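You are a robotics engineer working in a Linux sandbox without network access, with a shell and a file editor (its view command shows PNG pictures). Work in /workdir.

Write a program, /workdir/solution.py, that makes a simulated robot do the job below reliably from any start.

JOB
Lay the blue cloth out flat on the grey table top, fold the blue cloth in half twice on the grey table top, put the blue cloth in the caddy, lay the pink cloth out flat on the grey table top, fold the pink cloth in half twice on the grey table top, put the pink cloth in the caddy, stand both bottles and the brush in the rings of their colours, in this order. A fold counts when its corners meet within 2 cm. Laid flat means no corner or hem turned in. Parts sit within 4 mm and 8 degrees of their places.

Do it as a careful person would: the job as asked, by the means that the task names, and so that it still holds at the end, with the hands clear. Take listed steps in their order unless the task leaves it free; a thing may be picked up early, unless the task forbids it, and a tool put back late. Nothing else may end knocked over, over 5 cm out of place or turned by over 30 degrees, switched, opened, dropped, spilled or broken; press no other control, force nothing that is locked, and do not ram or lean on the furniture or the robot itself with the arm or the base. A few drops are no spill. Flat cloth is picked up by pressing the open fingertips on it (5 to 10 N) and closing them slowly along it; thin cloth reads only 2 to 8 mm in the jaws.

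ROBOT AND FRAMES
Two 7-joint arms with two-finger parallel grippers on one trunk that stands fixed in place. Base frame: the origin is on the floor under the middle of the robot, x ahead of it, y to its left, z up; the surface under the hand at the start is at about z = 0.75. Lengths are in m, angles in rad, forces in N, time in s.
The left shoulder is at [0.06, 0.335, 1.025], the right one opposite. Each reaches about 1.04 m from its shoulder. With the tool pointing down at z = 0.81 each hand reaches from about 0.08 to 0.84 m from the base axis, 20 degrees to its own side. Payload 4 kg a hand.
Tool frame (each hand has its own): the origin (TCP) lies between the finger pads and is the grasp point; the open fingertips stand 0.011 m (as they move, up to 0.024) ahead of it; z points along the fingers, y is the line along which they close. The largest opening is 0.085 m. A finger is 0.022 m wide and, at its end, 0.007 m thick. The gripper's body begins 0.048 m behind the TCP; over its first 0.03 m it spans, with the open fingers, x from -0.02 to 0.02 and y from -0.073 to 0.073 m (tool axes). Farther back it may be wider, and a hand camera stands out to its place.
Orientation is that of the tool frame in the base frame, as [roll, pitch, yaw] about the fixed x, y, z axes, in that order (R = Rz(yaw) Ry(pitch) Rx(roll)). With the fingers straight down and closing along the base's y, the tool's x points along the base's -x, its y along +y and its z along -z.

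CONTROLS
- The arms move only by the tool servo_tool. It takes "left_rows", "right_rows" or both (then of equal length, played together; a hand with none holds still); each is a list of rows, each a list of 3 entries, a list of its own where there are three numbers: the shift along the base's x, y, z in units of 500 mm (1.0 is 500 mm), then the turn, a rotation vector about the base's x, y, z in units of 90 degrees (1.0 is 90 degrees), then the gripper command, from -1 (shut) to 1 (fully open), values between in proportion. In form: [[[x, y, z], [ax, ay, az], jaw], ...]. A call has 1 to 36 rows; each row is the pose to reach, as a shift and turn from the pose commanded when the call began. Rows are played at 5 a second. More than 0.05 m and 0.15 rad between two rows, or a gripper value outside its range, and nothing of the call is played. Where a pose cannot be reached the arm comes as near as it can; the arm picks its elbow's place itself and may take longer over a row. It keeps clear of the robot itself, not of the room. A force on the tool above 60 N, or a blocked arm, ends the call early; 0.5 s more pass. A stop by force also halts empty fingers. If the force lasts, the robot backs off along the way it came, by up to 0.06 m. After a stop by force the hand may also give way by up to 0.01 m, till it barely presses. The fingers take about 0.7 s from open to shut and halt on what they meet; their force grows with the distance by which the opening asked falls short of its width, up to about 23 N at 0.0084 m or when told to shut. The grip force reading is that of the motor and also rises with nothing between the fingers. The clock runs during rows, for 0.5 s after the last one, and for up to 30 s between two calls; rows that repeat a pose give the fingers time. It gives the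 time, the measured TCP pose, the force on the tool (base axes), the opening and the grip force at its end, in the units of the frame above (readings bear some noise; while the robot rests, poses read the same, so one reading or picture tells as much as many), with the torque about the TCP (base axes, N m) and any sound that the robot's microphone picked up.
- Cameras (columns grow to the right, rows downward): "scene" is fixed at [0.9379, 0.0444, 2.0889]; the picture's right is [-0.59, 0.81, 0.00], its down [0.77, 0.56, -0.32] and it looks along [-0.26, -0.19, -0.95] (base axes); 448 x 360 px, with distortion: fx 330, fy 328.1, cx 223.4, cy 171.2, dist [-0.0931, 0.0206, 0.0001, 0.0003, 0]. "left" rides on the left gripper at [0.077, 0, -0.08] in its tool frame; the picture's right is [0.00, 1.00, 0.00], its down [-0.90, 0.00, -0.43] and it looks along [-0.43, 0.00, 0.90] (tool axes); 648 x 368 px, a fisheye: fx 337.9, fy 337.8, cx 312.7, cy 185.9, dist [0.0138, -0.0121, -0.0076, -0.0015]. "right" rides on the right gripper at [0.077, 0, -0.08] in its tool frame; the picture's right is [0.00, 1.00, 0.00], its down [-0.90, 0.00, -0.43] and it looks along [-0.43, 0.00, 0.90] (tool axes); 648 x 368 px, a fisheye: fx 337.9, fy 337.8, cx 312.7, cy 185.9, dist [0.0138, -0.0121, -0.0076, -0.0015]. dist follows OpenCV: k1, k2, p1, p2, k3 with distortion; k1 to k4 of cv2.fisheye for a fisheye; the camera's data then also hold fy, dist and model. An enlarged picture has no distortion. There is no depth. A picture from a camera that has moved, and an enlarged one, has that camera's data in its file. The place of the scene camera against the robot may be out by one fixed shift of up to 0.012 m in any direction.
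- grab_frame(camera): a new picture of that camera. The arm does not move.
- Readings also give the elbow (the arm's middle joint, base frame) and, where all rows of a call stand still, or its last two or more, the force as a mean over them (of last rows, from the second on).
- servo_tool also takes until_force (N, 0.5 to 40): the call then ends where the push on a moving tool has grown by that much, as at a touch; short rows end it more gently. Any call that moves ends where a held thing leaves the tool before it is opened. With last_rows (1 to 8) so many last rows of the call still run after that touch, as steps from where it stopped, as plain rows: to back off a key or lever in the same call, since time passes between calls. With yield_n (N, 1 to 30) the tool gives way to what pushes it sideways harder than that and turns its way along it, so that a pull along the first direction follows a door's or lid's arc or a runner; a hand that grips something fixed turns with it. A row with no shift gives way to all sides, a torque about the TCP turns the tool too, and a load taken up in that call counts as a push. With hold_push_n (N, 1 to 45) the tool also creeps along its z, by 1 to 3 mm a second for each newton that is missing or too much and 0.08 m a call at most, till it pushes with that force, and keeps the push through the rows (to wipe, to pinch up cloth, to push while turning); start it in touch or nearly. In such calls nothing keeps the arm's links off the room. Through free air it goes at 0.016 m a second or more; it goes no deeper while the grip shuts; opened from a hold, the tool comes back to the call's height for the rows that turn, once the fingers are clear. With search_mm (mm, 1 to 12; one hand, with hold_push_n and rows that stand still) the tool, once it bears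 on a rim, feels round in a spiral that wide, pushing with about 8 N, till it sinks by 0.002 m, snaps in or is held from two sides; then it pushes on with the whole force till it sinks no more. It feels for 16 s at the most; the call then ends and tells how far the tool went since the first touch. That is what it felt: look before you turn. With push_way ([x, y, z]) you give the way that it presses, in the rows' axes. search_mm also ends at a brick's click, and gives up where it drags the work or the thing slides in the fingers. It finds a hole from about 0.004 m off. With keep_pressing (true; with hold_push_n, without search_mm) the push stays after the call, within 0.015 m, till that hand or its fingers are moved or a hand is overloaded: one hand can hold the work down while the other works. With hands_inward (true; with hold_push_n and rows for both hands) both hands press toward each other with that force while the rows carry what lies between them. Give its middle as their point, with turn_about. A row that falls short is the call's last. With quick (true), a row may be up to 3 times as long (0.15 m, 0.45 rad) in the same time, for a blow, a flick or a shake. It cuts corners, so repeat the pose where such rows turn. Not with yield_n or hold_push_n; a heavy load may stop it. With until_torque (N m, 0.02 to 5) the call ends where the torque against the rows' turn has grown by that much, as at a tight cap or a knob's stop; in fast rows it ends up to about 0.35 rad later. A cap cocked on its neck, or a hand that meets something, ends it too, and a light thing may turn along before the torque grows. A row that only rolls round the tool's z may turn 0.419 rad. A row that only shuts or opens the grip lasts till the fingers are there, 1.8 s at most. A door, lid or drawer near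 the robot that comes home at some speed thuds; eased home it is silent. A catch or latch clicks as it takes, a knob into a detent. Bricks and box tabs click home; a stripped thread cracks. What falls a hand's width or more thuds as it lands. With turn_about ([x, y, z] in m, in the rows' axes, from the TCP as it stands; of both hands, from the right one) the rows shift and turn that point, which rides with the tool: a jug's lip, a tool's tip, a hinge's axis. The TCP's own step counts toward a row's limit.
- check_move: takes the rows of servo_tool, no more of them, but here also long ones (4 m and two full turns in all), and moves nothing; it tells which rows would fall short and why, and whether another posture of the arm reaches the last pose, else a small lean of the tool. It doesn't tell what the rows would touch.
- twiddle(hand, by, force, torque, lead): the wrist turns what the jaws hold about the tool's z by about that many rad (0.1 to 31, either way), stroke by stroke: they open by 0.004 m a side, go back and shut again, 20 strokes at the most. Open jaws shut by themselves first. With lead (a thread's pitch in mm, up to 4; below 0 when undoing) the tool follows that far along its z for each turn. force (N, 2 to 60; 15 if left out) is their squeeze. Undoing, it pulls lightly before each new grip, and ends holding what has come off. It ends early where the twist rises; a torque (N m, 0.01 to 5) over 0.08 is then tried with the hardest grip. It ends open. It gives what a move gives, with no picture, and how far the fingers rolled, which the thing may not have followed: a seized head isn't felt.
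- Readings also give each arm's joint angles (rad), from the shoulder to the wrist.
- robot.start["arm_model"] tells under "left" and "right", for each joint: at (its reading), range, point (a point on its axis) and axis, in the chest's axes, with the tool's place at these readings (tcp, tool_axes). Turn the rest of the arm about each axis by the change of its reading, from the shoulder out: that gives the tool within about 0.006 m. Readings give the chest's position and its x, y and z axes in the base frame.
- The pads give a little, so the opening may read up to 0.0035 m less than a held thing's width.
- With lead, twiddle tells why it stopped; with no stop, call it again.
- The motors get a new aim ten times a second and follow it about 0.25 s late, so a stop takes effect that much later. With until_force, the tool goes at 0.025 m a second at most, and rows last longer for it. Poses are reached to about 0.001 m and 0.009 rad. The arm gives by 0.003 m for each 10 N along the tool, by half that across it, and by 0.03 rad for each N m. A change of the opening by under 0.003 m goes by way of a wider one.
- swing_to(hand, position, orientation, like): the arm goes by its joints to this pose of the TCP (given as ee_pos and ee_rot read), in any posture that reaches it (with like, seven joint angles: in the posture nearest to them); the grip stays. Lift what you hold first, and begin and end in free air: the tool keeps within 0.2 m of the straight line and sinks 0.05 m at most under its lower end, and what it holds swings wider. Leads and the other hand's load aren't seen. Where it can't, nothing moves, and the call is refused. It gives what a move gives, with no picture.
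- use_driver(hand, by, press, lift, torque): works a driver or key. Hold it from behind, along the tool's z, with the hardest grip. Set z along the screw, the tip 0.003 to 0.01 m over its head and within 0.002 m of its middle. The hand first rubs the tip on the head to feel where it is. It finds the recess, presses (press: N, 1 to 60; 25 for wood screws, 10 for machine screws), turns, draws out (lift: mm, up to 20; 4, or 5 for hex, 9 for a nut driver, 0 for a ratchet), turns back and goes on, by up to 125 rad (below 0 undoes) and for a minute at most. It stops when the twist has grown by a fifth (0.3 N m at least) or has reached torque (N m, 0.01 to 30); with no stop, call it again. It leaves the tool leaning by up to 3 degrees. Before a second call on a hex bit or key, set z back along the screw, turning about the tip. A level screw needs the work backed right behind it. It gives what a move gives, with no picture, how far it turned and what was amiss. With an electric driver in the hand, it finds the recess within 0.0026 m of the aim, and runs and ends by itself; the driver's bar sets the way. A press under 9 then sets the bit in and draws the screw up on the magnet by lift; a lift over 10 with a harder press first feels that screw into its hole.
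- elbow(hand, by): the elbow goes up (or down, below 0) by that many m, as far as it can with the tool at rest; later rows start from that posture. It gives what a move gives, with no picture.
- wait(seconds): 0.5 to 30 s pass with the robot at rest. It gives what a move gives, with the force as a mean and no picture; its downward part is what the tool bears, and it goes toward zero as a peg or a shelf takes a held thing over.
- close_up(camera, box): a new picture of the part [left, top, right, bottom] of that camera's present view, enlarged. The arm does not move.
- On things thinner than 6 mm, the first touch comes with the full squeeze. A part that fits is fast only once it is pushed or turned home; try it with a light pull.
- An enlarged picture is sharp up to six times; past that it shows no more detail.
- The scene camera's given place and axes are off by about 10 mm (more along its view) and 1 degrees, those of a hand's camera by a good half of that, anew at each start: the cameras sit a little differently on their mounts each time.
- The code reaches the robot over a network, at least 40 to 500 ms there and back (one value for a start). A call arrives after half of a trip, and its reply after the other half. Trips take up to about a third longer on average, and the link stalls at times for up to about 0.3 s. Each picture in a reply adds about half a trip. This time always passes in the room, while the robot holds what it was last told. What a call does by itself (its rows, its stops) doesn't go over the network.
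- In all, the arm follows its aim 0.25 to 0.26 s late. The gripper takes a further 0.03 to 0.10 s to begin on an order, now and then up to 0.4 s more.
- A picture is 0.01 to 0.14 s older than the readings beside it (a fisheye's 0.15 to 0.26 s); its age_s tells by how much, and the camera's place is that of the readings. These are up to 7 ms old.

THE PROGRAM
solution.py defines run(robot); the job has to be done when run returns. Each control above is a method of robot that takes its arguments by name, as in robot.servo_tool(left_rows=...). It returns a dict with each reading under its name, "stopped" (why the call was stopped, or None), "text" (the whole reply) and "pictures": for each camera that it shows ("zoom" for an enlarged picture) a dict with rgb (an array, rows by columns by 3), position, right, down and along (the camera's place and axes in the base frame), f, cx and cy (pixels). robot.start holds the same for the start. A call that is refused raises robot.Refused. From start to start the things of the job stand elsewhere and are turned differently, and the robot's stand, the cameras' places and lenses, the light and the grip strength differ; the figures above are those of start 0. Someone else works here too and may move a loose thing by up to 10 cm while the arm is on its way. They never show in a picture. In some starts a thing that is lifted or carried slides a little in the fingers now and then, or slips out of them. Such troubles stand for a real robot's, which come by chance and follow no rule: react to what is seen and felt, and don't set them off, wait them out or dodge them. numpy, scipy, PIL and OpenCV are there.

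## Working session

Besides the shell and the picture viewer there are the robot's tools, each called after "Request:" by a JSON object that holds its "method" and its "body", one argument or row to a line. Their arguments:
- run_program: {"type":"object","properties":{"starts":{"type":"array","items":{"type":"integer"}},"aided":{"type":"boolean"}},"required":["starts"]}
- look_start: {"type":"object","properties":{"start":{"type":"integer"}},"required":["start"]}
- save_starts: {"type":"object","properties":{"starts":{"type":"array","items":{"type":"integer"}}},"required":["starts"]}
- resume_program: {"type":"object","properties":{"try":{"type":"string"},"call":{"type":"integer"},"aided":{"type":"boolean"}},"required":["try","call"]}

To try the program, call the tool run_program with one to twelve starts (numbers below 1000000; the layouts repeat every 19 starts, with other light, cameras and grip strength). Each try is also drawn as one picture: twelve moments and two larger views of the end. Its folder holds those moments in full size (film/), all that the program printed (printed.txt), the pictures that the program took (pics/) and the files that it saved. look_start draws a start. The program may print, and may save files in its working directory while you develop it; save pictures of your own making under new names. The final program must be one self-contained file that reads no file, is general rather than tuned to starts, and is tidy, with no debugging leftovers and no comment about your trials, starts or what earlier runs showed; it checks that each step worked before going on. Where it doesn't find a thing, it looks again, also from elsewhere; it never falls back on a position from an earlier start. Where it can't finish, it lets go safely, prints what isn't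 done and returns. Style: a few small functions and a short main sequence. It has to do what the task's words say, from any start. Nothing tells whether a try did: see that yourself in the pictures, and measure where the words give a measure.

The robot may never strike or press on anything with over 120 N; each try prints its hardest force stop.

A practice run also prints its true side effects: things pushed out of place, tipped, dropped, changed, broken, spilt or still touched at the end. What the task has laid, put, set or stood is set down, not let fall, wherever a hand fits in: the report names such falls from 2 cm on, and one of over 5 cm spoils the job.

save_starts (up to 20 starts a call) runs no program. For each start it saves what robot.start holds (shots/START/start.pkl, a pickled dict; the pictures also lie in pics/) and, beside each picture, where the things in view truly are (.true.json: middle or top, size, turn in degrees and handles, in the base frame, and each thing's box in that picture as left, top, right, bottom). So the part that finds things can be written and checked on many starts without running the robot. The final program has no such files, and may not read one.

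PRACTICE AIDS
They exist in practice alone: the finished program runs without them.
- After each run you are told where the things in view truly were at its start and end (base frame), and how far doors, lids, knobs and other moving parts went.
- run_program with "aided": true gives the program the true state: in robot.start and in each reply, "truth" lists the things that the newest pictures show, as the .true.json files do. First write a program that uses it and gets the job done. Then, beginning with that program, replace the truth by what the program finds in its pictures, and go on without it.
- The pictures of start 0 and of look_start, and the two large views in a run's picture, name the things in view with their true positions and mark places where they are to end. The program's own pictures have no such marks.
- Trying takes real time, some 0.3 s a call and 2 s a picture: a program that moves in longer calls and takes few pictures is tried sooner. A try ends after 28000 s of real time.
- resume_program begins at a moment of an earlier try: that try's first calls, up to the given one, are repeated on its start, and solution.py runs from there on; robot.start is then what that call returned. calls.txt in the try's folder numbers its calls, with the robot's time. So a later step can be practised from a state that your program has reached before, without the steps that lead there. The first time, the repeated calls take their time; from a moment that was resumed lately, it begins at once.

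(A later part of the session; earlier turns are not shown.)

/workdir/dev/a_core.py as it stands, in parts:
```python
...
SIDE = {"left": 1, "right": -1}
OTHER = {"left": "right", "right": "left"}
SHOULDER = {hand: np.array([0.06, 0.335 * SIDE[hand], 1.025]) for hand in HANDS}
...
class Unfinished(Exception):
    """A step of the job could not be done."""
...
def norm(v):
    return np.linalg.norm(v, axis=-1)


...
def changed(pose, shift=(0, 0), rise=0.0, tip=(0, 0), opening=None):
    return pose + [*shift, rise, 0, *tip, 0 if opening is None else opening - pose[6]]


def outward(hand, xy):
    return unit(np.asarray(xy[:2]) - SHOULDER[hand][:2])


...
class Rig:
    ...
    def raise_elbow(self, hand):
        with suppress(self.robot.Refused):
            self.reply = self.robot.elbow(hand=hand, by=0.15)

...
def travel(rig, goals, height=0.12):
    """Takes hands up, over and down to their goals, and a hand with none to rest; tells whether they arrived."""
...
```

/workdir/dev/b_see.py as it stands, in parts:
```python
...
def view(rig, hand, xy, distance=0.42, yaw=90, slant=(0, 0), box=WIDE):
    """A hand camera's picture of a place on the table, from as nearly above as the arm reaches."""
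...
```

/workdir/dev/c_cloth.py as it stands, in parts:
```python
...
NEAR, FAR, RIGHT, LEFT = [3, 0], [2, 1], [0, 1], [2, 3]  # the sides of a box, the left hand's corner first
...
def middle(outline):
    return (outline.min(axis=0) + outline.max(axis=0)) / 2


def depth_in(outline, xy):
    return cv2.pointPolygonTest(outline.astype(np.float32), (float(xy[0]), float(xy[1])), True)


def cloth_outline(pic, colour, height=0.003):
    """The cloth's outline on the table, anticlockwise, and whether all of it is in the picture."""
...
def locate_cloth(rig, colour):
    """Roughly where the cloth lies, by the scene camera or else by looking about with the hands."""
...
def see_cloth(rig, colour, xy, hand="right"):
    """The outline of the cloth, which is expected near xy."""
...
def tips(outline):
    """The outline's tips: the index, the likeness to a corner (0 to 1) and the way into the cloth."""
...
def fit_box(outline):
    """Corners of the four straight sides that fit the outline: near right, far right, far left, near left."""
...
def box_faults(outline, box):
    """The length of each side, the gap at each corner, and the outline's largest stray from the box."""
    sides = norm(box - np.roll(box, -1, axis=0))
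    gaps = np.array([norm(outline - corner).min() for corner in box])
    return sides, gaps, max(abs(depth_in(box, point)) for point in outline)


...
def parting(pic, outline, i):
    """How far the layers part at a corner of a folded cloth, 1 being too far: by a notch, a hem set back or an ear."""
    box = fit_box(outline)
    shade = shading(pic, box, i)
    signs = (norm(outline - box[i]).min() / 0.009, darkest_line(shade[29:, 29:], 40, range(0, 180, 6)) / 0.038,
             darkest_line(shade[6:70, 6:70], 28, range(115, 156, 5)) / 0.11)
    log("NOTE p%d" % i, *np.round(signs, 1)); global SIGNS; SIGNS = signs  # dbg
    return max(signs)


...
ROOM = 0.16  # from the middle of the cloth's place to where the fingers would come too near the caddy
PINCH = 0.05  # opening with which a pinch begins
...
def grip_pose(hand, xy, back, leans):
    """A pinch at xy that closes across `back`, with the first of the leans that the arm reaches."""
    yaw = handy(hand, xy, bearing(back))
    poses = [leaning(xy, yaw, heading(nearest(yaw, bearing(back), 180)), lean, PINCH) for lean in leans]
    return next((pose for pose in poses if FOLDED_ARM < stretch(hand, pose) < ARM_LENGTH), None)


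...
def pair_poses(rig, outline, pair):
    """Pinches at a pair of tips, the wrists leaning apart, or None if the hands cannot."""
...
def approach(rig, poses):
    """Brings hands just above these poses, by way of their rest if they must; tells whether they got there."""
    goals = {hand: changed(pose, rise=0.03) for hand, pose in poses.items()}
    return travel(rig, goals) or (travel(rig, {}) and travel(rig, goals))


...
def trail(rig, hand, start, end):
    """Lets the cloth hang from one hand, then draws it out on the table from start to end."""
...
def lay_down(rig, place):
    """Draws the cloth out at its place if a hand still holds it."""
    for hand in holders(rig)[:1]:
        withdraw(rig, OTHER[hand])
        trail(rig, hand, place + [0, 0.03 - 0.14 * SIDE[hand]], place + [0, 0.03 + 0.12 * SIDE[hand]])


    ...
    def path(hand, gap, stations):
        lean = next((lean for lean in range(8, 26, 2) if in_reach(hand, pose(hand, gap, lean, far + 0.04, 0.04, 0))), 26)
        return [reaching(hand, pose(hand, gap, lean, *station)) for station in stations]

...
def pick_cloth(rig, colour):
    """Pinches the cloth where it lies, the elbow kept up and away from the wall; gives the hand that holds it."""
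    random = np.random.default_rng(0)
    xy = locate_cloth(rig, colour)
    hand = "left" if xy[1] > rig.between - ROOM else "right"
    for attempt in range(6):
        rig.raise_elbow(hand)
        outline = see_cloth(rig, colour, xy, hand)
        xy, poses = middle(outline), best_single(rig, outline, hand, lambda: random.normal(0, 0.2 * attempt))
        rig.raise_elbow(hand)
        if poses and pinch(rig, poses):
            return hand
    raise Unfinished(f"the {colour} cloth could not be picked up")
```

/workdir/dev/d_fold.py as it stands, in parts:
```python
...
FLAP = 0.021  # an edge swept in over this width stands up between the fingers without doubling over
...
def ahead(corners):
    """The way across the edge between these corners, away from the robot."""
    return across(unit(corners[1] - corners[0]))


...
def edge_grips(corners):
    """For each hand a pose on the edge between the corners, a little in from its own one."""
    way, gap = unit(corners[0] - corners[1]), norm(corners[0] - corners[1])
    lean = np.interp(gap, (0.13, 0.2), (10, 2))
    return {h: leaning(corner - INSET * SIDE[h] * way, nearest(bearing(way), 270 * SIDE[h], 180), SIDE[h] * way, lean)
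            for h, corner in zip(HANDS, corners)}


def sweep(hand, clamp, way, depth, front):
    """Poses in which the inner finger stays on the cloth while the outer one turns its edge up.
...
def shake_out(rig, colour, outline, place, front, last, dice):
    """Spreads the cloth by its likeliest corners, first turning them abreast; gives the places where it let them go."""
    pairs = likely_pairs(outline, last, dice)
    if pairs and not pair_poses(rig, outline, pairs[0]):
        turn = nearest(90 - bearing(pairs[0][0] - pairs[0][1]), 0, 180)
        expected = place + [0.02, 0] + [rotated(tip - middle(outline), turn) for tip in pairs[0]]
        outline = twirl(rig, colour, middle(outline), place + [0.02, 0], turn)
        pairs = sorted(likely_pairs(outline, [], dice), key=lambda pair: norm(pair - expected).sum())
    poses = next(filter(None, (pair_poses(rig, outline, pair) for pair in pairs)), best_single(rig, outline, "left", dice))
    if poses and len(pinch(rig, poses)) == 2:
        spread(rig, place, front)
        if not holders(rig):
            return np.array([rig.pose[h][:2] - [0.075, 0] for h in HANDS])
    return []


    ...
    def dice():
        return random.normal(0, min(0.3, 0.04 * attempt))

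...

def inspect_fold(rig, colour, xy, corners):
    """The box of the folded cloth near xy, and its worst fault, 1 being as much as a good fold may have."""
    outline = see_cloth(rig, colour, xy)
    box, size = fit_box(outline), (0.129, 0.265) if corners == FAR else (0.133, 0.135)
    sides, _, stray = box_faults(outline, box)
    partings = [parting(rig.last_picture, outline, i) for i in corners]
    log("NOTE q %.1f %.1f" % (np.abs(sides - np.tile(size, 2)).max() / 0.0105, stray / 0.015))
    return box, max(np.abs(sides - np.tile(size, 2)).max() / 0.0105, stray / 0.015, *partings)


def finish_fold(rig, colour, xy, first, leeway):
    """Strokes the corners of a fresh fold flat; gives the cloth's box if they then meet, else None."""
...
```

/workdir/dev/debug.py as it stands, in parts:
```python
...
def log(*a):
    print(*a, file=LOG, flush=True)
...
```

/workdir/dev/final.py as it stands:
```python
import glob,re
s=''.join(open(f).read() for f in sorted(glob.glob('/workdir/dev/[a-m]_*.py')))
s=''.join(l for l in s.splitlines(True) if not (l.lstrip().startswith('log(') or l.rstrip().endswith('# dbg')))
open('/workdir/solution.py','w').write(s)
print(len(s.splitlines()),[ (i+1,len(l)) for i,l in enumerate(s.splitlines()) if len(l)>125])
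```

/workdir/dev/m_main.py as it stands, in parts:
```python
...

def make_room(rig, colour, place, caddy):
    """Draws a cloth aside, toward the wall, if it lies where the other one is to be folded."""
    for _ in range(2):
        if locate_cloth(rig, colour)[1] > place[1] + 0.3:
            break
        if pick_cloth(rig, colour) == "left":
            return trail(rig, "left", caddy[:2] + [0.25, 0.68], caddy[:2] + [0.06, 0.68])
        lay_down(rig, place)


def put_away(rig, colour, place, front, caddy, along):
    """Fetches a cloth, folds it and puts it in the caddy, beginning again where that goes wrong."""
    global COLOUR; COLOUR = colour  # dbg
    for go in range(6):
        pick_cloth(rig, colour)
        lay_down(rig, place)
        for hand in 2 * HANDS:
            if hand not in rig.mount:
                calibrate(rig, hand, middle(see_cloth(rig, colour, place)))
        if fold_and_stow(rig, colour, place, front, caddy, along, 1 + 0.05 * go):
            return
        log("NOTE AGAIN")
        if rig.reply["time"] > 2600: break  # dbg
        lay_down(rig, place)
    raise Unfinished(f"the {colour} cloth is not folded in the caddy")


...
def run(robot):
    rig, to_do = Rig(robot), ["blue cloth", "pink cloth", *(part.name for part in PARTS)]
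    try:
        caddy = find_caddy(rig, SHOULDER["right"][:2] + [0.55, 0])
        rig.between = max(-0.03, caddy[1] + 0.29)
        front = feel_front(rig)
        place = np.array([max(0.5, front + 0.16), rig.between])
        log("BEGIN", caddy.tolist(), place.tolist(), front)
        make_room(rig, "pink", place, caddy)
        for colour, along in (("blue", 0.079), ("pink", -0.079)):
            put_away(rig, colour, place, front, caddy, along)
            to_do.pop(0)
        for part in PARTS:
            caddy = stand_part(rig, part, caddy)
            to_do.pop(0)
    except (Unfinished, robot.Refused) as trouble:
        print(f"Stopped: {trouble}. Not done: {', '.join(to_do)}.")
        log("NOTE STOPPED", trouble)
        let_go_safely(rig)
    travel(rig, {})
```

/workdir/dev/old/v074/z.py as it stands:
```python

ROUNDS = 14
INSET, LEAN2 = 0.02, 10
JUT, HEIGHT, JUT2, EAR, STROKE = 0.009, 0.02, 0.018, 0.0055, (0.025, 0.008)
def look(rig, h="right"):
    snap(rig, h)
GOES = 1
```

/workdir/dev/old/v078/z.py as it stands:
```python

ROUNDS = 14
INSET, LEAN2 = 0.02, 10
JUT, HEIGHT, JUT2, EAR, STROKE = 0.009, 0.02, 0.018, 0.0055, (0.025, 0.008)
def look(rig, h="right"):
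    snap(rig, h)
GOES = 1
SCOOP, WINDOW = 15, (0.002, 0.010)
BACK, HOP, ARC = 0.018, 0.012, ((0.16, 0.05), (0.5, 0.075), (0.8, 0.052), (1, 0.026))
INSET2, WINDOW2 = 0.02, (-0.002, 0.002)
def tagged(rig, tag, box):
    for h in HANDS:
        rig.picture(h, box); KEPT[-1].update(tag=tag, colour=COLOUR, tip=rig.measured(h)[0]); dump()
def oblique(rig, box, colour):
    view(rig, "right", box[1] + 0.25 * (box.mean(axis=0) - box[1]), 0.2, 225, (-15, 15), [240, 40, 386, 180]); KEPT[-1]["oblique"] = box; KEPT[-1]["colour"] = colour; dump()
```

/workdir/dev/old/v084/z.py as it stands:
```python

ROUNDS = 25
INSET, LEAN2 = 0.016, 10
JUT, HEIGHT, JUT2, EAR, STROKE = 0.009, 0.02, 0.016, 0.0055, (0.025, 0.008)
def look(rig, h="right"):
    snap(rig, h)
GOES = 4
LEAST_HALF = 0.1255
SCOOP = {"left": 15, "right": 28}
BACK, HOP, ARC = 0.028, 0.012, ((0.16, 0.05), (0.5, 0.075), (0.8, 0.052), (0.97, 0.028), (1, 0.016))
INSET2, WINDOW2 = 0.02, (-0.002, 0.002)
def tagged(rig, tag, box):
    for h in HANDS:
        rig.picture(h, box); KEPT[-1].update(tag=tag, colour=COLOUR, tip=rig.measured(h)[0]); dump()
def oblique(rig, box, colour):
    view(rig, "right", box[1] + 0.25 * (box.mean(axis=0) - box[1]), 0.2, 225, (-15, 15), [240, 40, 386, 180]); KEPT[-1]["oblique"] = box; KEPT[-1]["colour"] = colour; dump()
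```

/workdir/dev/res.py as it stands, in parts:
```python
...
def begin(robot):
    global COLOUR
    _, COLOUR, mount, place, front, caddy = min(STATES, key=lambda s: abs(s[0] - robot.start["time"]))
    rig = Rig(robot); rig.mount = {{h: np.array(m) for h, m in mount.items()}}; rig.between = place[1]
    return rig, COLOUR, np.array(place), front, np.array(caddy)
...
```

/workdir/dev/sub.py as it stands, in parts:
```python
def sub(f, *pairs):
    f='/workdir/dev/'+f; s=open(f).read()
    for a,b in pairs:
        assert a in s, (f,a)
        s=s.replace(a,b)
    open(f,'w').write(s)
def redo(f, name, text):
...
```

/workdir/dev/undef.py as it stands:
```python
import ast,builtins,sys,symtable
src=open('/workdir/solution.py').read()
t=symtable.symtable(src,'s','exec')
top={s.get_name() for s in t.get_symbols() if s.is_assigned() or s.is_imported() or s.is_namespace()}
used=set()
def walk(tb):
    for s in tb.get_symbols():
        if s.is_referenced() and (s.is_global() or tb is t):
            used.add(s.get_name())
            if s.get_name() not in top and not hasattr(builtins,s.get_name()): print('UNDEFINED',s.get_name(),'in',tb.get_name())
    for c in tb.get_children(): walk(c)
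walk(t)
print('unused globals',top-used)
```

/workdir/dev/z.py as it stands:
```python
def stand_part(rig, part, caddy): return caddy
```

```bash
cd /workdir && grep "locate_cloth\|AGAIN" runs/093_start60/log.txt | head; python3 - <<'E'
import sys; sys.path.insert(0,'dev')
from sub import *
sub('a_core.py',('OTHER = {"left": "right", "right": "left"}','OTHER = {"left": "right", "right": "left", "blue": "pink", "pink": "blue"}'))
redo('c_cloth.py','best_single','''
def best_single(rig, colour, outline, hand, dice):
    """A pinch for one hand across the likeliest corner that is within its reach and clear of the other cloth."""
    def clear(xy):
        return xy[1] > rig.between - ROOM and (other is None or depth_in(other, xy) < -PINCH)

    centre, (other, _) = middle(outline), cloth_outline(rig.last_picture, OTHER[colour])
    ranked = sorted(tips(outline), key=lambda tip: -tip[1] - 3 * norm(outline[tip[0]] - centre) - dice())
    spots = [(outline[i] + 0.03 * into, into) for i, _, into in ranked if clear(outline[i])]
    for xy, way in [*spots, (centre, outward(hand, centre))]:
        pose = grip_pose(hand, xy, -way if way @ outward(hand, xy) > 0 else way, range(0, 25, 4))
        if pose is not None:
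            return {hand: pose}
    return None
''')
sub('c_cloth.py',('best_single(rig, outline, hand, lambda','best_single(rig, colour, outline, hand, lambda'),('.min() / 0.009, darkest','.min() / 0.007, darkest'))
sub('d_fold.py',('''    poses = next(filter(None, (pair_poses(rig, outline, pair) for pair in pairs)), best_single(rig, outline, "left", dice))
''','''    feasible = filter(None, (pair_poses(rig, outline, pair) for pair in pairs))
    poses = next(feasible, None) or best_single(rig, colour, outline, "left", dice)
'''))
redo('d_fold.py','inspect_fold','''
def inspect_fold(rig, colour, xy, corners):
    """The box of the folded cloth near xy, and its worst fault, 1 being as much as a good fold may have."""
    size, tolerance = ((0.129, 0.265), 0.0105) if corners == FAR else ((0.134, 0.1345), 0.007)
    outline = see_cloth(rig, colour, xy)
    box = fit_box(outline)
    sides, _, stray = box_faults(outline, box)
    partings = [parting(rig.last_picture, outline, i) for i in corners]
    log("NOTE q %.1f %.1f" % (np.abs(sides - np.tile(size, 2)).max() / tolerance, stray / 0.015))
    return box, max(np.abs(sides - np.tile(size, 2)).max() / tolerance, stray / 0.015, *partings)
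''')
redo('m_main.py','make_room','''
def make_room(rig, colour, place, caddy):
    """Draws a cloth aside, toward the wall, if it lies where the other one is to be folded; tells whether it did."""
    if locate_cloth(rig, colour)[1] > place[1] + 0.3:
        return False
    if pick_cloth(rig, colour) == "left":
        trail(rig, "left", caddy[:2] + [0.25, 0.68], caddy[:2] + [0.09, 0.68])
    lay_down(rig, place)
    return True


def fetch(rig, colour, place, caddy):
    """Brings a cloth to the place for folding, and sees that it lies there alone."""
    for attempt in range(5):
        crowded = colour == "blue" and make_room(rig, "pink", place, caddy)
        if attempt and not crowded:
            return
        pick_cloth(rig, colour)
        lay_down(rig, place)
    raise Unfinished("the cloths could not be parted")
''')
sub('m_main.py',('''    for go in range(6):
        pick_cloth(rig, colour)
        lay_down(rig, place)
''','''    for go in range(8):
        fetch(rig, colour, place, caddy)
'''),('''        make_room(rig, "pink", place, caddy)
        for colour''','''        for colour'''))
E
grep -n "best_single" dev/[a-m]_*.py; sh dev/mk.sh dev/z.py dev/m_main.py; python3 dev/undef.py; grep -B6 -A3 "SOUND" runs/095_start102/log.txt runs/094_start78/log.txt | grep -v "gather (" | cut -d/ -f3- | cut -c9-200
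```

```text
locate_cloth (, pink) -> [0.7183, 0.3894]
locate_cloth (, blue) -> [0.5002, 0.3618]
locate_cloth (, pink) -> [0.7183, 0.39]
NOTE AGAIN
locate_cloth (, pink) -> [0.5605, 0.0717]
NOTE AGAIN
dev/c_cloth.py:256:def best_single(rig, colour, outline, hand, dice):
dev/c_cloth.py:292:        xy, poses = middle(outline), best_single(rig, colour, outline, hand, lambda: random.normal(0, 0.2 * attempt))
dev/d_fold.py:223:    poses = next(feasible, None) or best_single(rig, colour, outline, "left", dice)
UNDEFINED COLOUR in peek
UNDEFINED COLOUR in side
UNDEFINED COLOUR in snap
UNDEFINED COLOUR in snap
unused globals {'watch', 'side', 'peek', 'snap'}
   #115 t=227 w513 travel left 0.520 0.351 1.010 250 0 0 0.085 miss 1 w 0.0851 F [-0.5, 0.5, -0.2] q 0.2 0.4 0.3 1.4 -0.1 1.4 -1.1 elb 0.31  
   #117 pic 22 right
see_cloth (, blue, [0.3659, 0.0858]) -> arr
SEEN k022 #117 t=228 blue cover 1.00 [[263, 257, 255, 262], [5, 1, 1, 1], 5] [[0.245, 0.216, 0.755], [0.504, 0.209, 0.753], [0.499, -0.049, 0.764], [0.245, -0.05, 0.751]] 0.95 0.764
NOTE jut -4 0 hid -9
NOTE square
  SOUND the right forearm leant on something, up to 18 N
   #118 t=233 w518 travel left 0.249 0.202 0.781 269 10 15 0.034 miss 1 w 0.0344 F [0.4, 0.5, -0.6] q 1.2 0.4 0.2 2.5 0.5 0.4 -3.1 elb 0.16  
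   #118 t=233 w518 travel right 0.245 -0.028 0.776 -271 14 2 0.034 miss 2 w 0.0348 F [0.2, -0.6, 0.8] q 1.9 0.6 0.9 2.3 -0.9 0.4 -1.9 elb -0.08  
   #119 t=234 w520 gather left 0.249 0.202 0.752 269 10 15 0.034 miss 2 w 0.0348 F [0.0, -0.4, -0.7] q 1.2 0.6 0.3 2.5 0.6 0.2 -3.1 elb 0.12  

   #465 t=1008 w1902 travel left 0.520 0.351 1.010 250 0 0 0.085 miss 2 w 0.0843 F [0.1, 0.3, -0.4] q 0.1 0.4 0.3 1.4 -0.1 1.3 -1.1 elb 0.31  
   #467 pic 81 right
see_cloth (, pink, [0.3712, 0.0858]) -> arr
SEEN k081 #467 t=1009 pink cover 1.01 [[262, 263, 260, 263], [9, 1, 12, 3], 8] [[0.503, -0.045, 0.757], [0.488, 0.206, 0.759], [0.239, 0.216, 0.747], [0.242, -0.036, 0.757]] 0.97 0.762
NOTE jut -1 0 hid -0
NOTE square
  SOUND the right forearm leant on something, up to 6 N
   #468 t=1013 w1906 travel left 0.246 0.202 0.781 270 10 15 0.034 miss 1 w 0.0345 F [-0.7, -0.3, -0.3] q 1.2 0.4 0.2 2.5 0.6 0.4 -3.1 elb 0.16  
   #468 t=1013 w1906 travel right 0.245 -0.027 0.776 -270 14 2 0.034 miss 1 w 0.0344 F [-0.8, 0.6, -1.2] q 1.9 0.6 0.9 2.3 -0.9 0.4 -1.9 elb -0.08  
   #469 t=1014 w1907 gather left 0.246 0.202 0.752 270 10 15 0.034 miss 1 w 0.0341 F [-0.3, -1.0, 0.2] q 1.3 0.6 0.3 2.5 0.5 0.2 -3.1 elb 0.12  

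   #206 t=486 w892 travel right 0.372 0.039 1.050 -90 -0 15 0.085 miss 2 w 0.085 F [-0.3, -1.6, -0.3] q 1.2 0.3 0.6 1.5 -0.4 1.3 1.1 elb -0.21  
   #206 t=486 w892 travel left 0.520 0.347 1.010 250 0 0 0.085 miss 2 w 0.0844 F [0.3, 1.0, -0.4] q 0.0 0.4 0.1 1.4 -0.0 1.3 -1.1 elb 0.33  
   #208 pic 35 right
see_cloth (, blue, [0.3724, 0.0867]) -> arr
SEEN k035 #208 t=488 blue cover 1.02 [[265, 261, 262, 262], [8, 1, 1, 0], 5] [[0.513, -0.035, 0.751], [0.249, -0.042, 0.75], [0.239, 0.219, 0.75], [0.501, 0.227, 0.756]] 0.99 0.758
NOTE jut 1 -3 hid -1
  SOUND the right forearm leant on something, up to 17 N
   #209 t=494 w898 travel left 0.244 0.201 0.781 271 10 15 0.034 miss 3 w 0.0346 F [-0.1, -0.4, -0.4] q 1.2 0.5 0.2 2.5 0.5 0.4 -3.1 elb 0.15  
   #209 t=494 w898 travel right 0.249 -0.029 0.776 -269 14 2 0.034 miss 3 w 0.034 F [-0.1, 0.0, 0.5] q 1.9 0.6 0.9 2.3 -1.0 0.4 -1.8 elb -0.08  
   #210 t=495 w900 gather left 0.244 0.201 0.752 271 10 15 0.034 miss 2 w 0.0346 F [0.3, -0.9, 0.0] q 1.3 0.6 0.3 2.5 0.4 0.2 -3.0 elb 0.11  
```

```bash
cd /workdir && cat dev/v.sh dev/res.py; tail -30 dev/x.py; grep -h " right " runs/09[45]_*/log.txt | grep "elb " | awk '{e=$NF; for(i=1;i<=NF;i++) if($i=="elb") e=$(i+1); for(i=1;i<=NF;i++) if($i=="q") {q1=$(i+1); q2=$(i+2)}; x=0.06+0.42*sin(q2)*cos(q1); if (e>-0.13 && x<0.09) printf "%s x%.2f y%.2f\n", $4, x, e}' | sort | uniq -c | sort -k3,3 -k4,4 | awk '{printf "%s:%s %s %s; ", $1,$2,$3,$4}'; echo; grep -h -A2 SOUND runs/09[0-3]_*/log.txt | grep "right" | cut -c1-170 | head -40
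```

```text
cd /workdir; echo "
$1" > dev/p.py; sh dev/mk.sh dev/z.py dev/p.py dev/y.py dev/x.py
# usage: res.py run_dir@call:colour ... -> writes dev/y.py with begin()
import sys,re
T=''
for a in sys.argv[1:]:
    d,rest=a.split('@'); n,col=rest.split(':')
    L=open(f'/workdir/runs/{d}/log.txt').read()
    t=[float(l.split()[1]) for l in open(f'/workdir/runs/{d}/calls.txt') if l.split()[0]==n][0]
    b=re.search(r'^BEGIN (\[.*?\]) (\[.*?\]) (\S+)',L,re.M); m=re.findall(r'^MOUNT (.*)',L,re.M)[-1].replace('right','"right"').replace('left','"left"')
    T+=f'({t}, "{col}", {m}, {b[2]}, {b[3]}, {b[1]}),\n'
open('/workdir/dev/y.py','w').write(f'''
STATES = [{T}]
def begin(robot):
    global COLOUR
    _, COLOUR, mount, place, front, caddy = min(STATES, key=lambda s: abs(s[0] - robot.start["time"]))
    rig = Rig(robot); rig.mount = {{h: np.array(m) for h, m in mount.items()}}; rig.between = place[1]
    return rig, COLOUR, np.array(place), front, np.array(caddy)
''')
    cv2.imwrite("p%03dr.png" % rig.robot.n, r["pictures"]["zoom"]["rgb"][..., ::-1])
    p = rig.measured("right")[0]; y = rig.pose["right"][3]
    print(tag, *["%.0f,%.0f,%.0f" % (1000 * (q - p)[:2] @ heading(y), 1000 * (q - p)[:2] @ heading(y - 90), 1000 * (q - p)[2]) for q in c], rig.width("right"))

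def stow(rig, caddy, along):
    start = rig.pose["right"][:2] + [0.012, 0]
    path = [*(make_pose(start + [0.085, 0] - 0.085 * heading(turn), 0.055, turn - 90) for turn in range(0, 91, 10)),
            *(make_pose(on_caddy(caddy, (along, side)), height, caddy[2], (0, tip)) for side, height, tip in STATIONS)]
    for part in ([path[:1], path[1:10], *([p] for p in path[10:])] if STAGES else [path]):
        rig.move({"right": [reaching("right", pose) for pose in part]}, speed=0.1); look(rig, "s")
    pose = changed(rig.pose["right"], (0, -0.008), opening=0.03)
    rig.move({"right": [pose, pose, pose, changed(pose, (0, -0.012), 0.02), changed(pose, rise=0.06)]}, speed=0.05)

def run(robot):
    rig, colour, place, front, caddy = begin(robot)
    box = fit_box(see_cloth(rig, colour, np.array([front + 0.05, 0.06]))); way = ahead(box[NEAR])
    for turn, jut in TURNS:
        box = fit_box(twirl(rig, colour, box.mean(axis=0), np.array([front - jut + 0.067, box[:, 1].mean()]), turn - bearing(way))); way = ahead(box[NEAR])
    print("jut", front - box[NEAR, 0])
    grip = make_pose(box[NEAR].mean(axis=0) + OFF * across(way), 0, bearing(way) - 90); depth = front + C - grip[0]; clamp = changed(grip, depth * way)
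    def pose(reach, tilt):
        opening = reach / heading(tilt)[0]
        return changed(clamp, -reach / 2 * way, -opening / 2 * heading(tilt)[1], tilt * way, opening)
    if TILT:
        steps = [(depth + 0.006, TILT)] + [(r, TILT) for r in np.linspace(depth + 0.006, C + 0.003, 10)] + list(np.linspace((C + 0.003, TILT), (C, OVER), 9))[1:] + [(C / 2, OVER / 2), (0, 0), (0, 0)]
        path = [pose(*s) for s in steps]
    else:
        path = sweep("right", clamp, way, depth, front)
    approach(rig, {"right": path[0]}); look(rig, "pre"); gather(rig, {"right": path}, 0.012 * way); look(rig, "grip")
    stow(rig, caddy, 0.079 - OFF); look(rig, "end")
8:travel x-0.02 y-0.08; 2:travel x-0.02 y-0.09; 4:travel x0.01 y-0.08; 10:travel x0.01 y-0.09; 3:travel x0.01 y-0.10; 4:drag x0.01 y0.03; 4:drag x0.01 y0.04; 3:drag x0.01 y0.05; 7:drag x0.01 y0.06; 7:drag x0.01 y0.07; 2:drag x0.01 y0.08; 1:gather x0.02 y-0.03; 1:drag x0.02 y0.01; 1:travel x0.03 y-0.05; 3:gather x0.03 y-0.05; 1:travel x0.03 y-0.06; 4:gather x0.03 y-0.06; 3:travel x0.03 y-0.07; 22:gather x0.03 y-0.07; 3:travel x0.03 y-0.08; 5:travel x0.03 y-0.09; 10:travel x0.03 y-0.10; 1:travel x0.03 y-0.11; 1:drag x0.05 y-0.01; 1:travel x0.05 y-0.01; 1:travel x0.05 y-0.02; 6:drag x0.05 y-0.02; 1:travel x0.05 y-0.03; 3:drag x0.05 y-0.03; 18:gather x0.05 y-0.03; 4:gather x0.05 y-0.04; 2:travel x0.05 y-0.05; 9:gather x0.05 y-0.05; 19:travel x0.05 y-0.06; 23:gather x0.05 y-0.06; 4:gather x0.05 y-0.07; 11:travel x0.05 y-0.07; 2:travel x0.05 y-0.08; 14:gather x0.05 y-0.08; 22:travel x0.05 y-0.09; 9:travel x0.05 y-0.10; 2:drag x0.05 y0.00; 1:drag x0.05 y0.01; 5:drag x0.05 y0.02; 2:drag x0.05 y0.03; 1:travel x0.05 y0.07; 2:travel x0.07 y-0.12; 2:drag x0.08 y-0.00; 8:drag x0.08 y-0.01; 1:gather x0.08 y-0.02; 8:drag x0.08 y-0.02; 1:gather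 x0.08 y-0.03; 1:travel x0.08 y-0.03; 5:drag x0.08 y-0.03; 2:travel x0.08 y-0.04; 4:drag x0.08 y-0.04; 16:gather x0.08 y-0.04; 3:gather x0.08 y-0.05; 5:drag x0.08 y-0.05; 6:travel x0.08 y-0.05; 5:travel x0.08 y-0.06; 6:gather x0.08 y-0.06; 1:travel x0.08 y-0.07; 6:gather x0.08 y-0.07; 1:gather x0.08 y-0.08; 4:travel x0.08 y-0.08; 1:travel x0.08 y-0.09; 2:travel x0.08 y-0.10; 1:travel x0.08 y-0.11; 1:drag x0.08 y0.00; 1:drag x0.08 y0.02; 2:drag x0.08 y0.03; 1:drag x0.09 y0.04; 1:gather x0.09 y0.06; 2:drag x0.09 y0.06; 5:drag x0.09 y0.07; 5:travel x0.09 y0.07; 9:gather x0.09 y0.07; 4:drag x0.09 y0.08; 6:travel x0.09 y0.08; 12:gather x0.09 y0.08; 1:drag x0.09 y0.09; 1:travel x0.09 y0.09; 
  SOUND the right forearm leant on something, up to 24 N
   #316 t=677 w1194 move right 0.313 0.053 0.752 -91 0 0 0.000 miss 2 w 0.0019 F [-2.6, -0.4, 7.6] q 0.8 0.7 -0.3 1.8 0.3 0.6 0.3 elb -0.13  
   #316 t=677 w1194 gather right 0.313 0.053 0.752 -91 0 0 0.000 miss 2 w 0.0019 F [-2.6, -0.4, 7.6] q 0.8 0.7 -0.3 1.8 0.3 0.6 0.3 elb -0.13  
  SOUND the right forearm leant on something, up to 25 N
   #528 t=1170 w1985 gather right 0.316 0.048 0.752 -90 0 0 0.000 miss 2 w 0.0023 F [-1.1, 0.5, 8.5] q 0.8 0.7 -0.3 1.8 0.3 0.6 0.3 elb -0.13  
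   #529 t=1171 w1988 gather right 0.328 0.048 0.772 -90 0 0 0.000 miss 3 w 0.0023 F [-0.1, 0.2, -0.7] q 0.8 0.7 -0.3 1.8 0.3 0.7 0.4 elb -0.14  
```

```bash
cd /workdir && python3 dev/res.py 095_start102@117:blue && cat > dev/x.py <<'E'
def show(rig, tag):
    print(tag, np.round(rig.reply["right_joint angles"], 2), rig.reply["right_elbow"], rig.reply["left_elbow"], [l for l in rig.reply["text"].split("\n") if "leant" in l], round(rig.reply["time"], 1))
def run(robot):
    rig, colour, place, front, caddy = begin(robot)
    corners = np.array([(0.241, 0.216), (0.241, -0.046)]); way = ahead(corners)
    paths = {h: sweep(h, changed(g, FLAP * way), way, FLAP, front) for h, g in edge_grips(corners).items()}
    goals = {h: p[0] for h, p in paths.items()}
    show(rig, "view"); rig.raise_elbow("right"); show(rig, "raised")
    approach(rig, goals); show(rig, "approach")
    view(rig, "right", np.array([0.366, 0.086])); show(rig, "view")
    travel(rig, {}); show(rig, "rest")
    approach(rig, goals); show(rig, "approach from rest")
    rig.raise_elbow("right"); show(rig, "raised")
    view(rig, "right", np.array([0.366, 0.086])); show(rig, "view")
    travel(rig, {h: changed(g, (0.05, 0), 0.1) for h, g in goals.items()}); show(rig, "half"); rig.raise_elbow("right"); show(rig, "raised")
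    approach(rig, goals); show(rig, "approach from half")
E
sh dev/v.sh ""
```

```text
(no output)
```

Request:
{"method": "resume_program", "body": {
  "try": "095_start102",
  "call": 117,
  "aided": true
}}

```text
start 102: the program ran to its end; ended at 260 s after 14 calls; force stops 0; side effects: none; picture: runs/096_start102/film.png
truly, at the start (base frame, m): blue cloth middle [0.349, 0.467, 0.768], its own corners [[0.352, 0.482, 0.751], [0.349, 0.39, 0.751], [0.322, 0.464, 0.79], [0.407, 0.59, 0.751]], 30% lying open; grey table top top [0.65, 0.1, 0.75], turned 90.0 degrees; caddy top [0.472, -0.165, 0.754], turned -90.0 degrees; pink cloth middle [0.603, 0.379, 0.769], its own corners [[0.514, 0.423, 0.751], [0.571, 0.344, 0.751], [0.729, 0.384, 0.751], [0.641, 0.408, 0.769]], 20% lying open; spray bottle middle [0.37, -0.355, 0.81], turned -87.0 degrees; polish bottle middle [0.556, -0.435, 0.795], turned -174.0 degrees; dusting brush middle [0.598, -0.361, 0.798], turned 16.0 degrees; panel caddy middle [0.472, -0.188, 0.77], turned -90.0 degrees
truly, at the end (base frame, m): blue cloth middle [0.376, 0.083, 0.752], its own corners [[0.245, 0.216, 0.755], [0.504, 0.209, 0.753], [0.499, -0.049, 0.764], [0.245, -0.05, 0.751]], 95% lying open; grey table top top [0.65, 0.1, 0.75], turned 90.0 degrees; caddy top [0.472, -0.165, 0.754], turned -90.0 degrees; pink cloth middle [0.574, 0.458, 0.766], its own corners [[0.616, 0.409, 0.751], [0.653, 0.513, 0.751], [0.481, 0.525, 0.757], [0.523, 0.477, 0.752]], 23% lying open; spray bottle middle [0.37, -0.355, 0.81], turned -87.0 degrees; polish bottle middle [0.556, -0.435, 0.795], turned -174.0 degrees; dusting brush middle [0.598, -0.361, 0.798], turned 16.0 degrees; panel caddy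 middle [0.472, -0.188, 0.77], turned -90.0 degrees
view [ 0.26  0.34 -0.68  1.47  0.05  1.2   0.66] [0.1928, -0.3037, 1.4241] [0.2159, 0.3112, 1.4175] [] 228.5
raised [ 0.48  0.28 -0.36  1.48 -0.08  1.21  0.78] [0.1656, -0.2812, 1.4316] [0.2159, 0.3112, 1.4175] [] 230.1
approach [ 1.87  0.64  0.9   2.32 -0.87  0.38 -1.86] [-0.0067, -0.083, 1.3591] [0.1315, 0.1584, 1.4036] [] 234.9
view [ 0.2   0.34 -0.76  1.5   0.09  1.18  0.64] [0.1941, -0.3105, 1.4248] [0.2214, 0.2674, 1.4081] [] 240.1
rest [ 0.08  0.46 -0.37  1.34  0.16  1.38  0.07] [0.2434, -0.3203, 1.4046] [0.223, 0.2677, 1.4078] [] 242.2
approach from rest [ 1.71  0.58  0.68  2.32 -0.58  0.26 -2.17] [0.0356, -0.0957, 1.3741] [0.0643, 0.11, 1.384] [] 246.4
raised [ 1.64  0.56  0.57  2.31 -0.35  0.24 -2.39] [0.0487, -0.1056, 1.3803] [0.0619, 0.1112, 1.3845] [] 247.7
view [-0.06  0.67 -1.5   1.48  0.62  1.34  0.17] [0.3155, -0.3552, 1.3606] [0.2271, 0.2357, 1.3981] [] 253.1
half [ 1.74  0.43  0.87  2.18 -0.3   0.52 -2.26] [0.0363, -0.1492, 1.4058] [0.0385, 0.1497, 1.4045] [] 257.1
raised [ 1.34  0.35  0.33  2.17  0.17  0.5  -2.75] [0.1018, -0.1909, 1.4195] [0.0383, 0.1511, 1.4079] [] 259.0
approach from half [ 1.56  0.52  0.45  2.32 -0.04  0.23 -2.71] [0.0692, -0.12, 1.3894] [0.0446, 0.0968, 1.3741] [] 260.5
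```

```bash
cd /workdir && grep -n -A16 "^def take_edge" dev/d_fold.py; grep -n "take_edge(" dev/[a-m]_*.py; python3 dev/final.py; awk 'length>120 {print FILENAME":"FNR": "length}' solution.py | wc -l; awk 'length>120 {print FNR": "$0}' solution.py
```

```text
65:def take_edge(rig, grips, way, depth, front):
66-    """Sweeps that much of an edge into the fingers, or a little more where it must; tells whether they hold it."""
67-    for extra in (0, 0.004, 0.01):
68-        paths = {h: sweep(h, changed(grip, (depth + extra) * way), way, depth + extra, front) for h, grip in grips.items()}
69-        if not extra and not approach(rig, {h: path[0] for h, path in paths.items()}):
70-            break
71-        held = gather(rig, paths, 0.012 * way)
72-        grips = {h: grip for h, grip in grips.items() if h not in held}
73-        if not grips:
74-            return True
75-    return False
76-
77-
78-def lay_poses(goals, fall):
79-    """Where the hands must hold an edge that falls that far ahead of them, for its corners to land on the goals."""
80-    return {h: changed(grip, -fall * ahead(goals), HOVER) for h, grip in edge_grips(goals).items()}
81-
dev/d_fold.py:65:def take_edge(rig, grips, way, depth, front):
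dev/d_fold.py:211:    return take_edge(rig, edge_grips(corners), ahead(corners), FLAP, front) and lay(rig, paths, X[:2])
dev/d_fold.py:279:    if not take_edge(rig, edge_grips(box[NEAR]), ahead(box[NEAR]), FLAP, front):
dev/d_fold.py:310:            return take_edge(rig, {"right": grip}, way, FLAP + 0.001, front)
1277 [(663, 126), (667, 127), (725, 129), (759, 127), (842, 127), (896, 127), (1014, 131), (1018, 130), (1101, 128), (1162, 126), (1185, 126)]
29
515:     return gather(rig, {h: [changed(pose, opening=opening) for opening in PINCH * SHUTTING] for h, pose in poses.items()})
559:         lean = next((lean for lean in range(8, 26, 2) if in_reach(hand, pose(hand, gap, lean, far + 0.04, 0.04, 0))), 26)
592:     """Pairs of tips, the left one first, by their likelihood of being neighbouring corners other than those held last."""
663:     The hand rocks on the inner finger: the outer one begins below the table top, lifts the hem and passes above the table."""
667:         return changed(clamp, -shift * way, FINGER / 2 * heading(lean)[1] - sink, tilt * way + [0, lean * SIDE[hand]], opening)
683:         paths = {h: sweep(h, changed(grip, (depth + extra) * way), way, depth + extra, front) for h, grip in grips.items()}
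700:     return rig.move({h: [reaching(h, pose) for pose in path] for h, path in paths.items()}, 0.12) and len(holders(rig)) == 2
725:             hems.append((gaps[ends].sum() + abs(sides[i] - CLOTH) + bother + 0.03 * dice(), 90 - bearing(box[i] - box[ends[1]])))
743:     turned = np.flatnonzero(((gaps > 0.01) | (ears(outline) > EAR)) & (gaps < 0.035) & (np.abs(sides - CLOTH).max() < 0.025))
759:     if approach(rig, {h: path[0] for h, path in paths.items()}) and rig.move({h: path[:1] for h, path in paths.items()}, 0.05):
778:     turn, pivot = nearest(90 - bearing(box[side[0]] - box[side[1]]), 0), box[NEAR].mean(axis=0) + 0.065 * ahead(box[NEAR])
781:         return np.r_[pivot + rotated(pose[:2] - pivot, angle), pose[2], pose[3] + angle, rotated(pose[4:6], angle), pose[6]]
842:     """Spreads the cloth again and again, by ever better corners and at last by a hem, till it lies flat; gives its outline."""
866: ARC = ((0.16, 0.05), (0.5, 0.075), (0.8, 0.052), (0.97, 0.028), (1, 0.016))  # share of the way, and rise, of a folding hand
877:     rim = np.argwhere(cv2.morphologyEx(cv2.medianBlur(colour_mask(pic, colour), 3), cv2.MORPH_GRADIENT, np.ones((2, 2))))
891:     paths = {h: [changed(rig.pose[h] + share * (ends[h] - rig.pose[h]), rise=rise) for share, rise in ARC] for h in HANDS}
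896:         before, (far, bend) = far, np.stack([side_below(rig, h, colour, corner, way) for h, corner in zip(HANDS, far)], axis=1)
908:     """Slides both halves of the first fold over the table's edge and takes them together; tells whether it holds them."""
993:     """Where a thing shows its colour if it stands at (x, y), or lies with its foot there and its top toward an angle."""
1014:             simplex = spot + np.array([[-0.003, -0.003, -8], [0.006, 0, 0], [0, 0.006, 0], [0, 0, 16]])[:len(spot) + 1, :len(spot)]
1018:             found.append((np.sum(covered > 0) / (np.sum(covered == 0) + areas[np.unique(covered[covered > 0])].sum() + 60), spot))
1101:         return all(in_reach("right", holding(xy, height, yaw)) for height in (RIM, CLEAR)), min([0.045, *room]), -abs(yaw + 180)
1108:     return max([RIM] + [part.profile[-1][0] / 1000 for part, spot in others.items() if norm(line - spot[:2]).min() < 0.048])
1145:         rig.move({"right": [changed(rig.pose["right"], opening=share * pose[6]) for share in (0.85, 0.7, 0.55, 0.4, 0, 0)]})
1162:     return spot is not None and len(spot) == 2 and norm(spot - xy) < 0.015 and grasp(rig, part, holding(spot, part.grip, yaw))
1168:     lookouts = [on_caddy(caddy, np.add(part.ring, offset)) for offset in ((-0.025, -0.06), (-0.1, -0.06), (0.02, -0.07))]
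1178:             short = lower(rig, changed(rig.pose["right"], rise=TABLE + part.grip + FLOOR - 0.002 - rig.pose["right"][2]))
1185:     take = reaching("right", make_pose(spot[:2] + (part.grip + 0.005) * heading(spot[2]), 0.007, nearest(spot[2], -180, 180)))
1188:     if grasp(rig, part, take) and rig.move({"right": [reaching("right", changed(p, rise=CLEAR)) for p in (take, lay)]}, 0.1):
```

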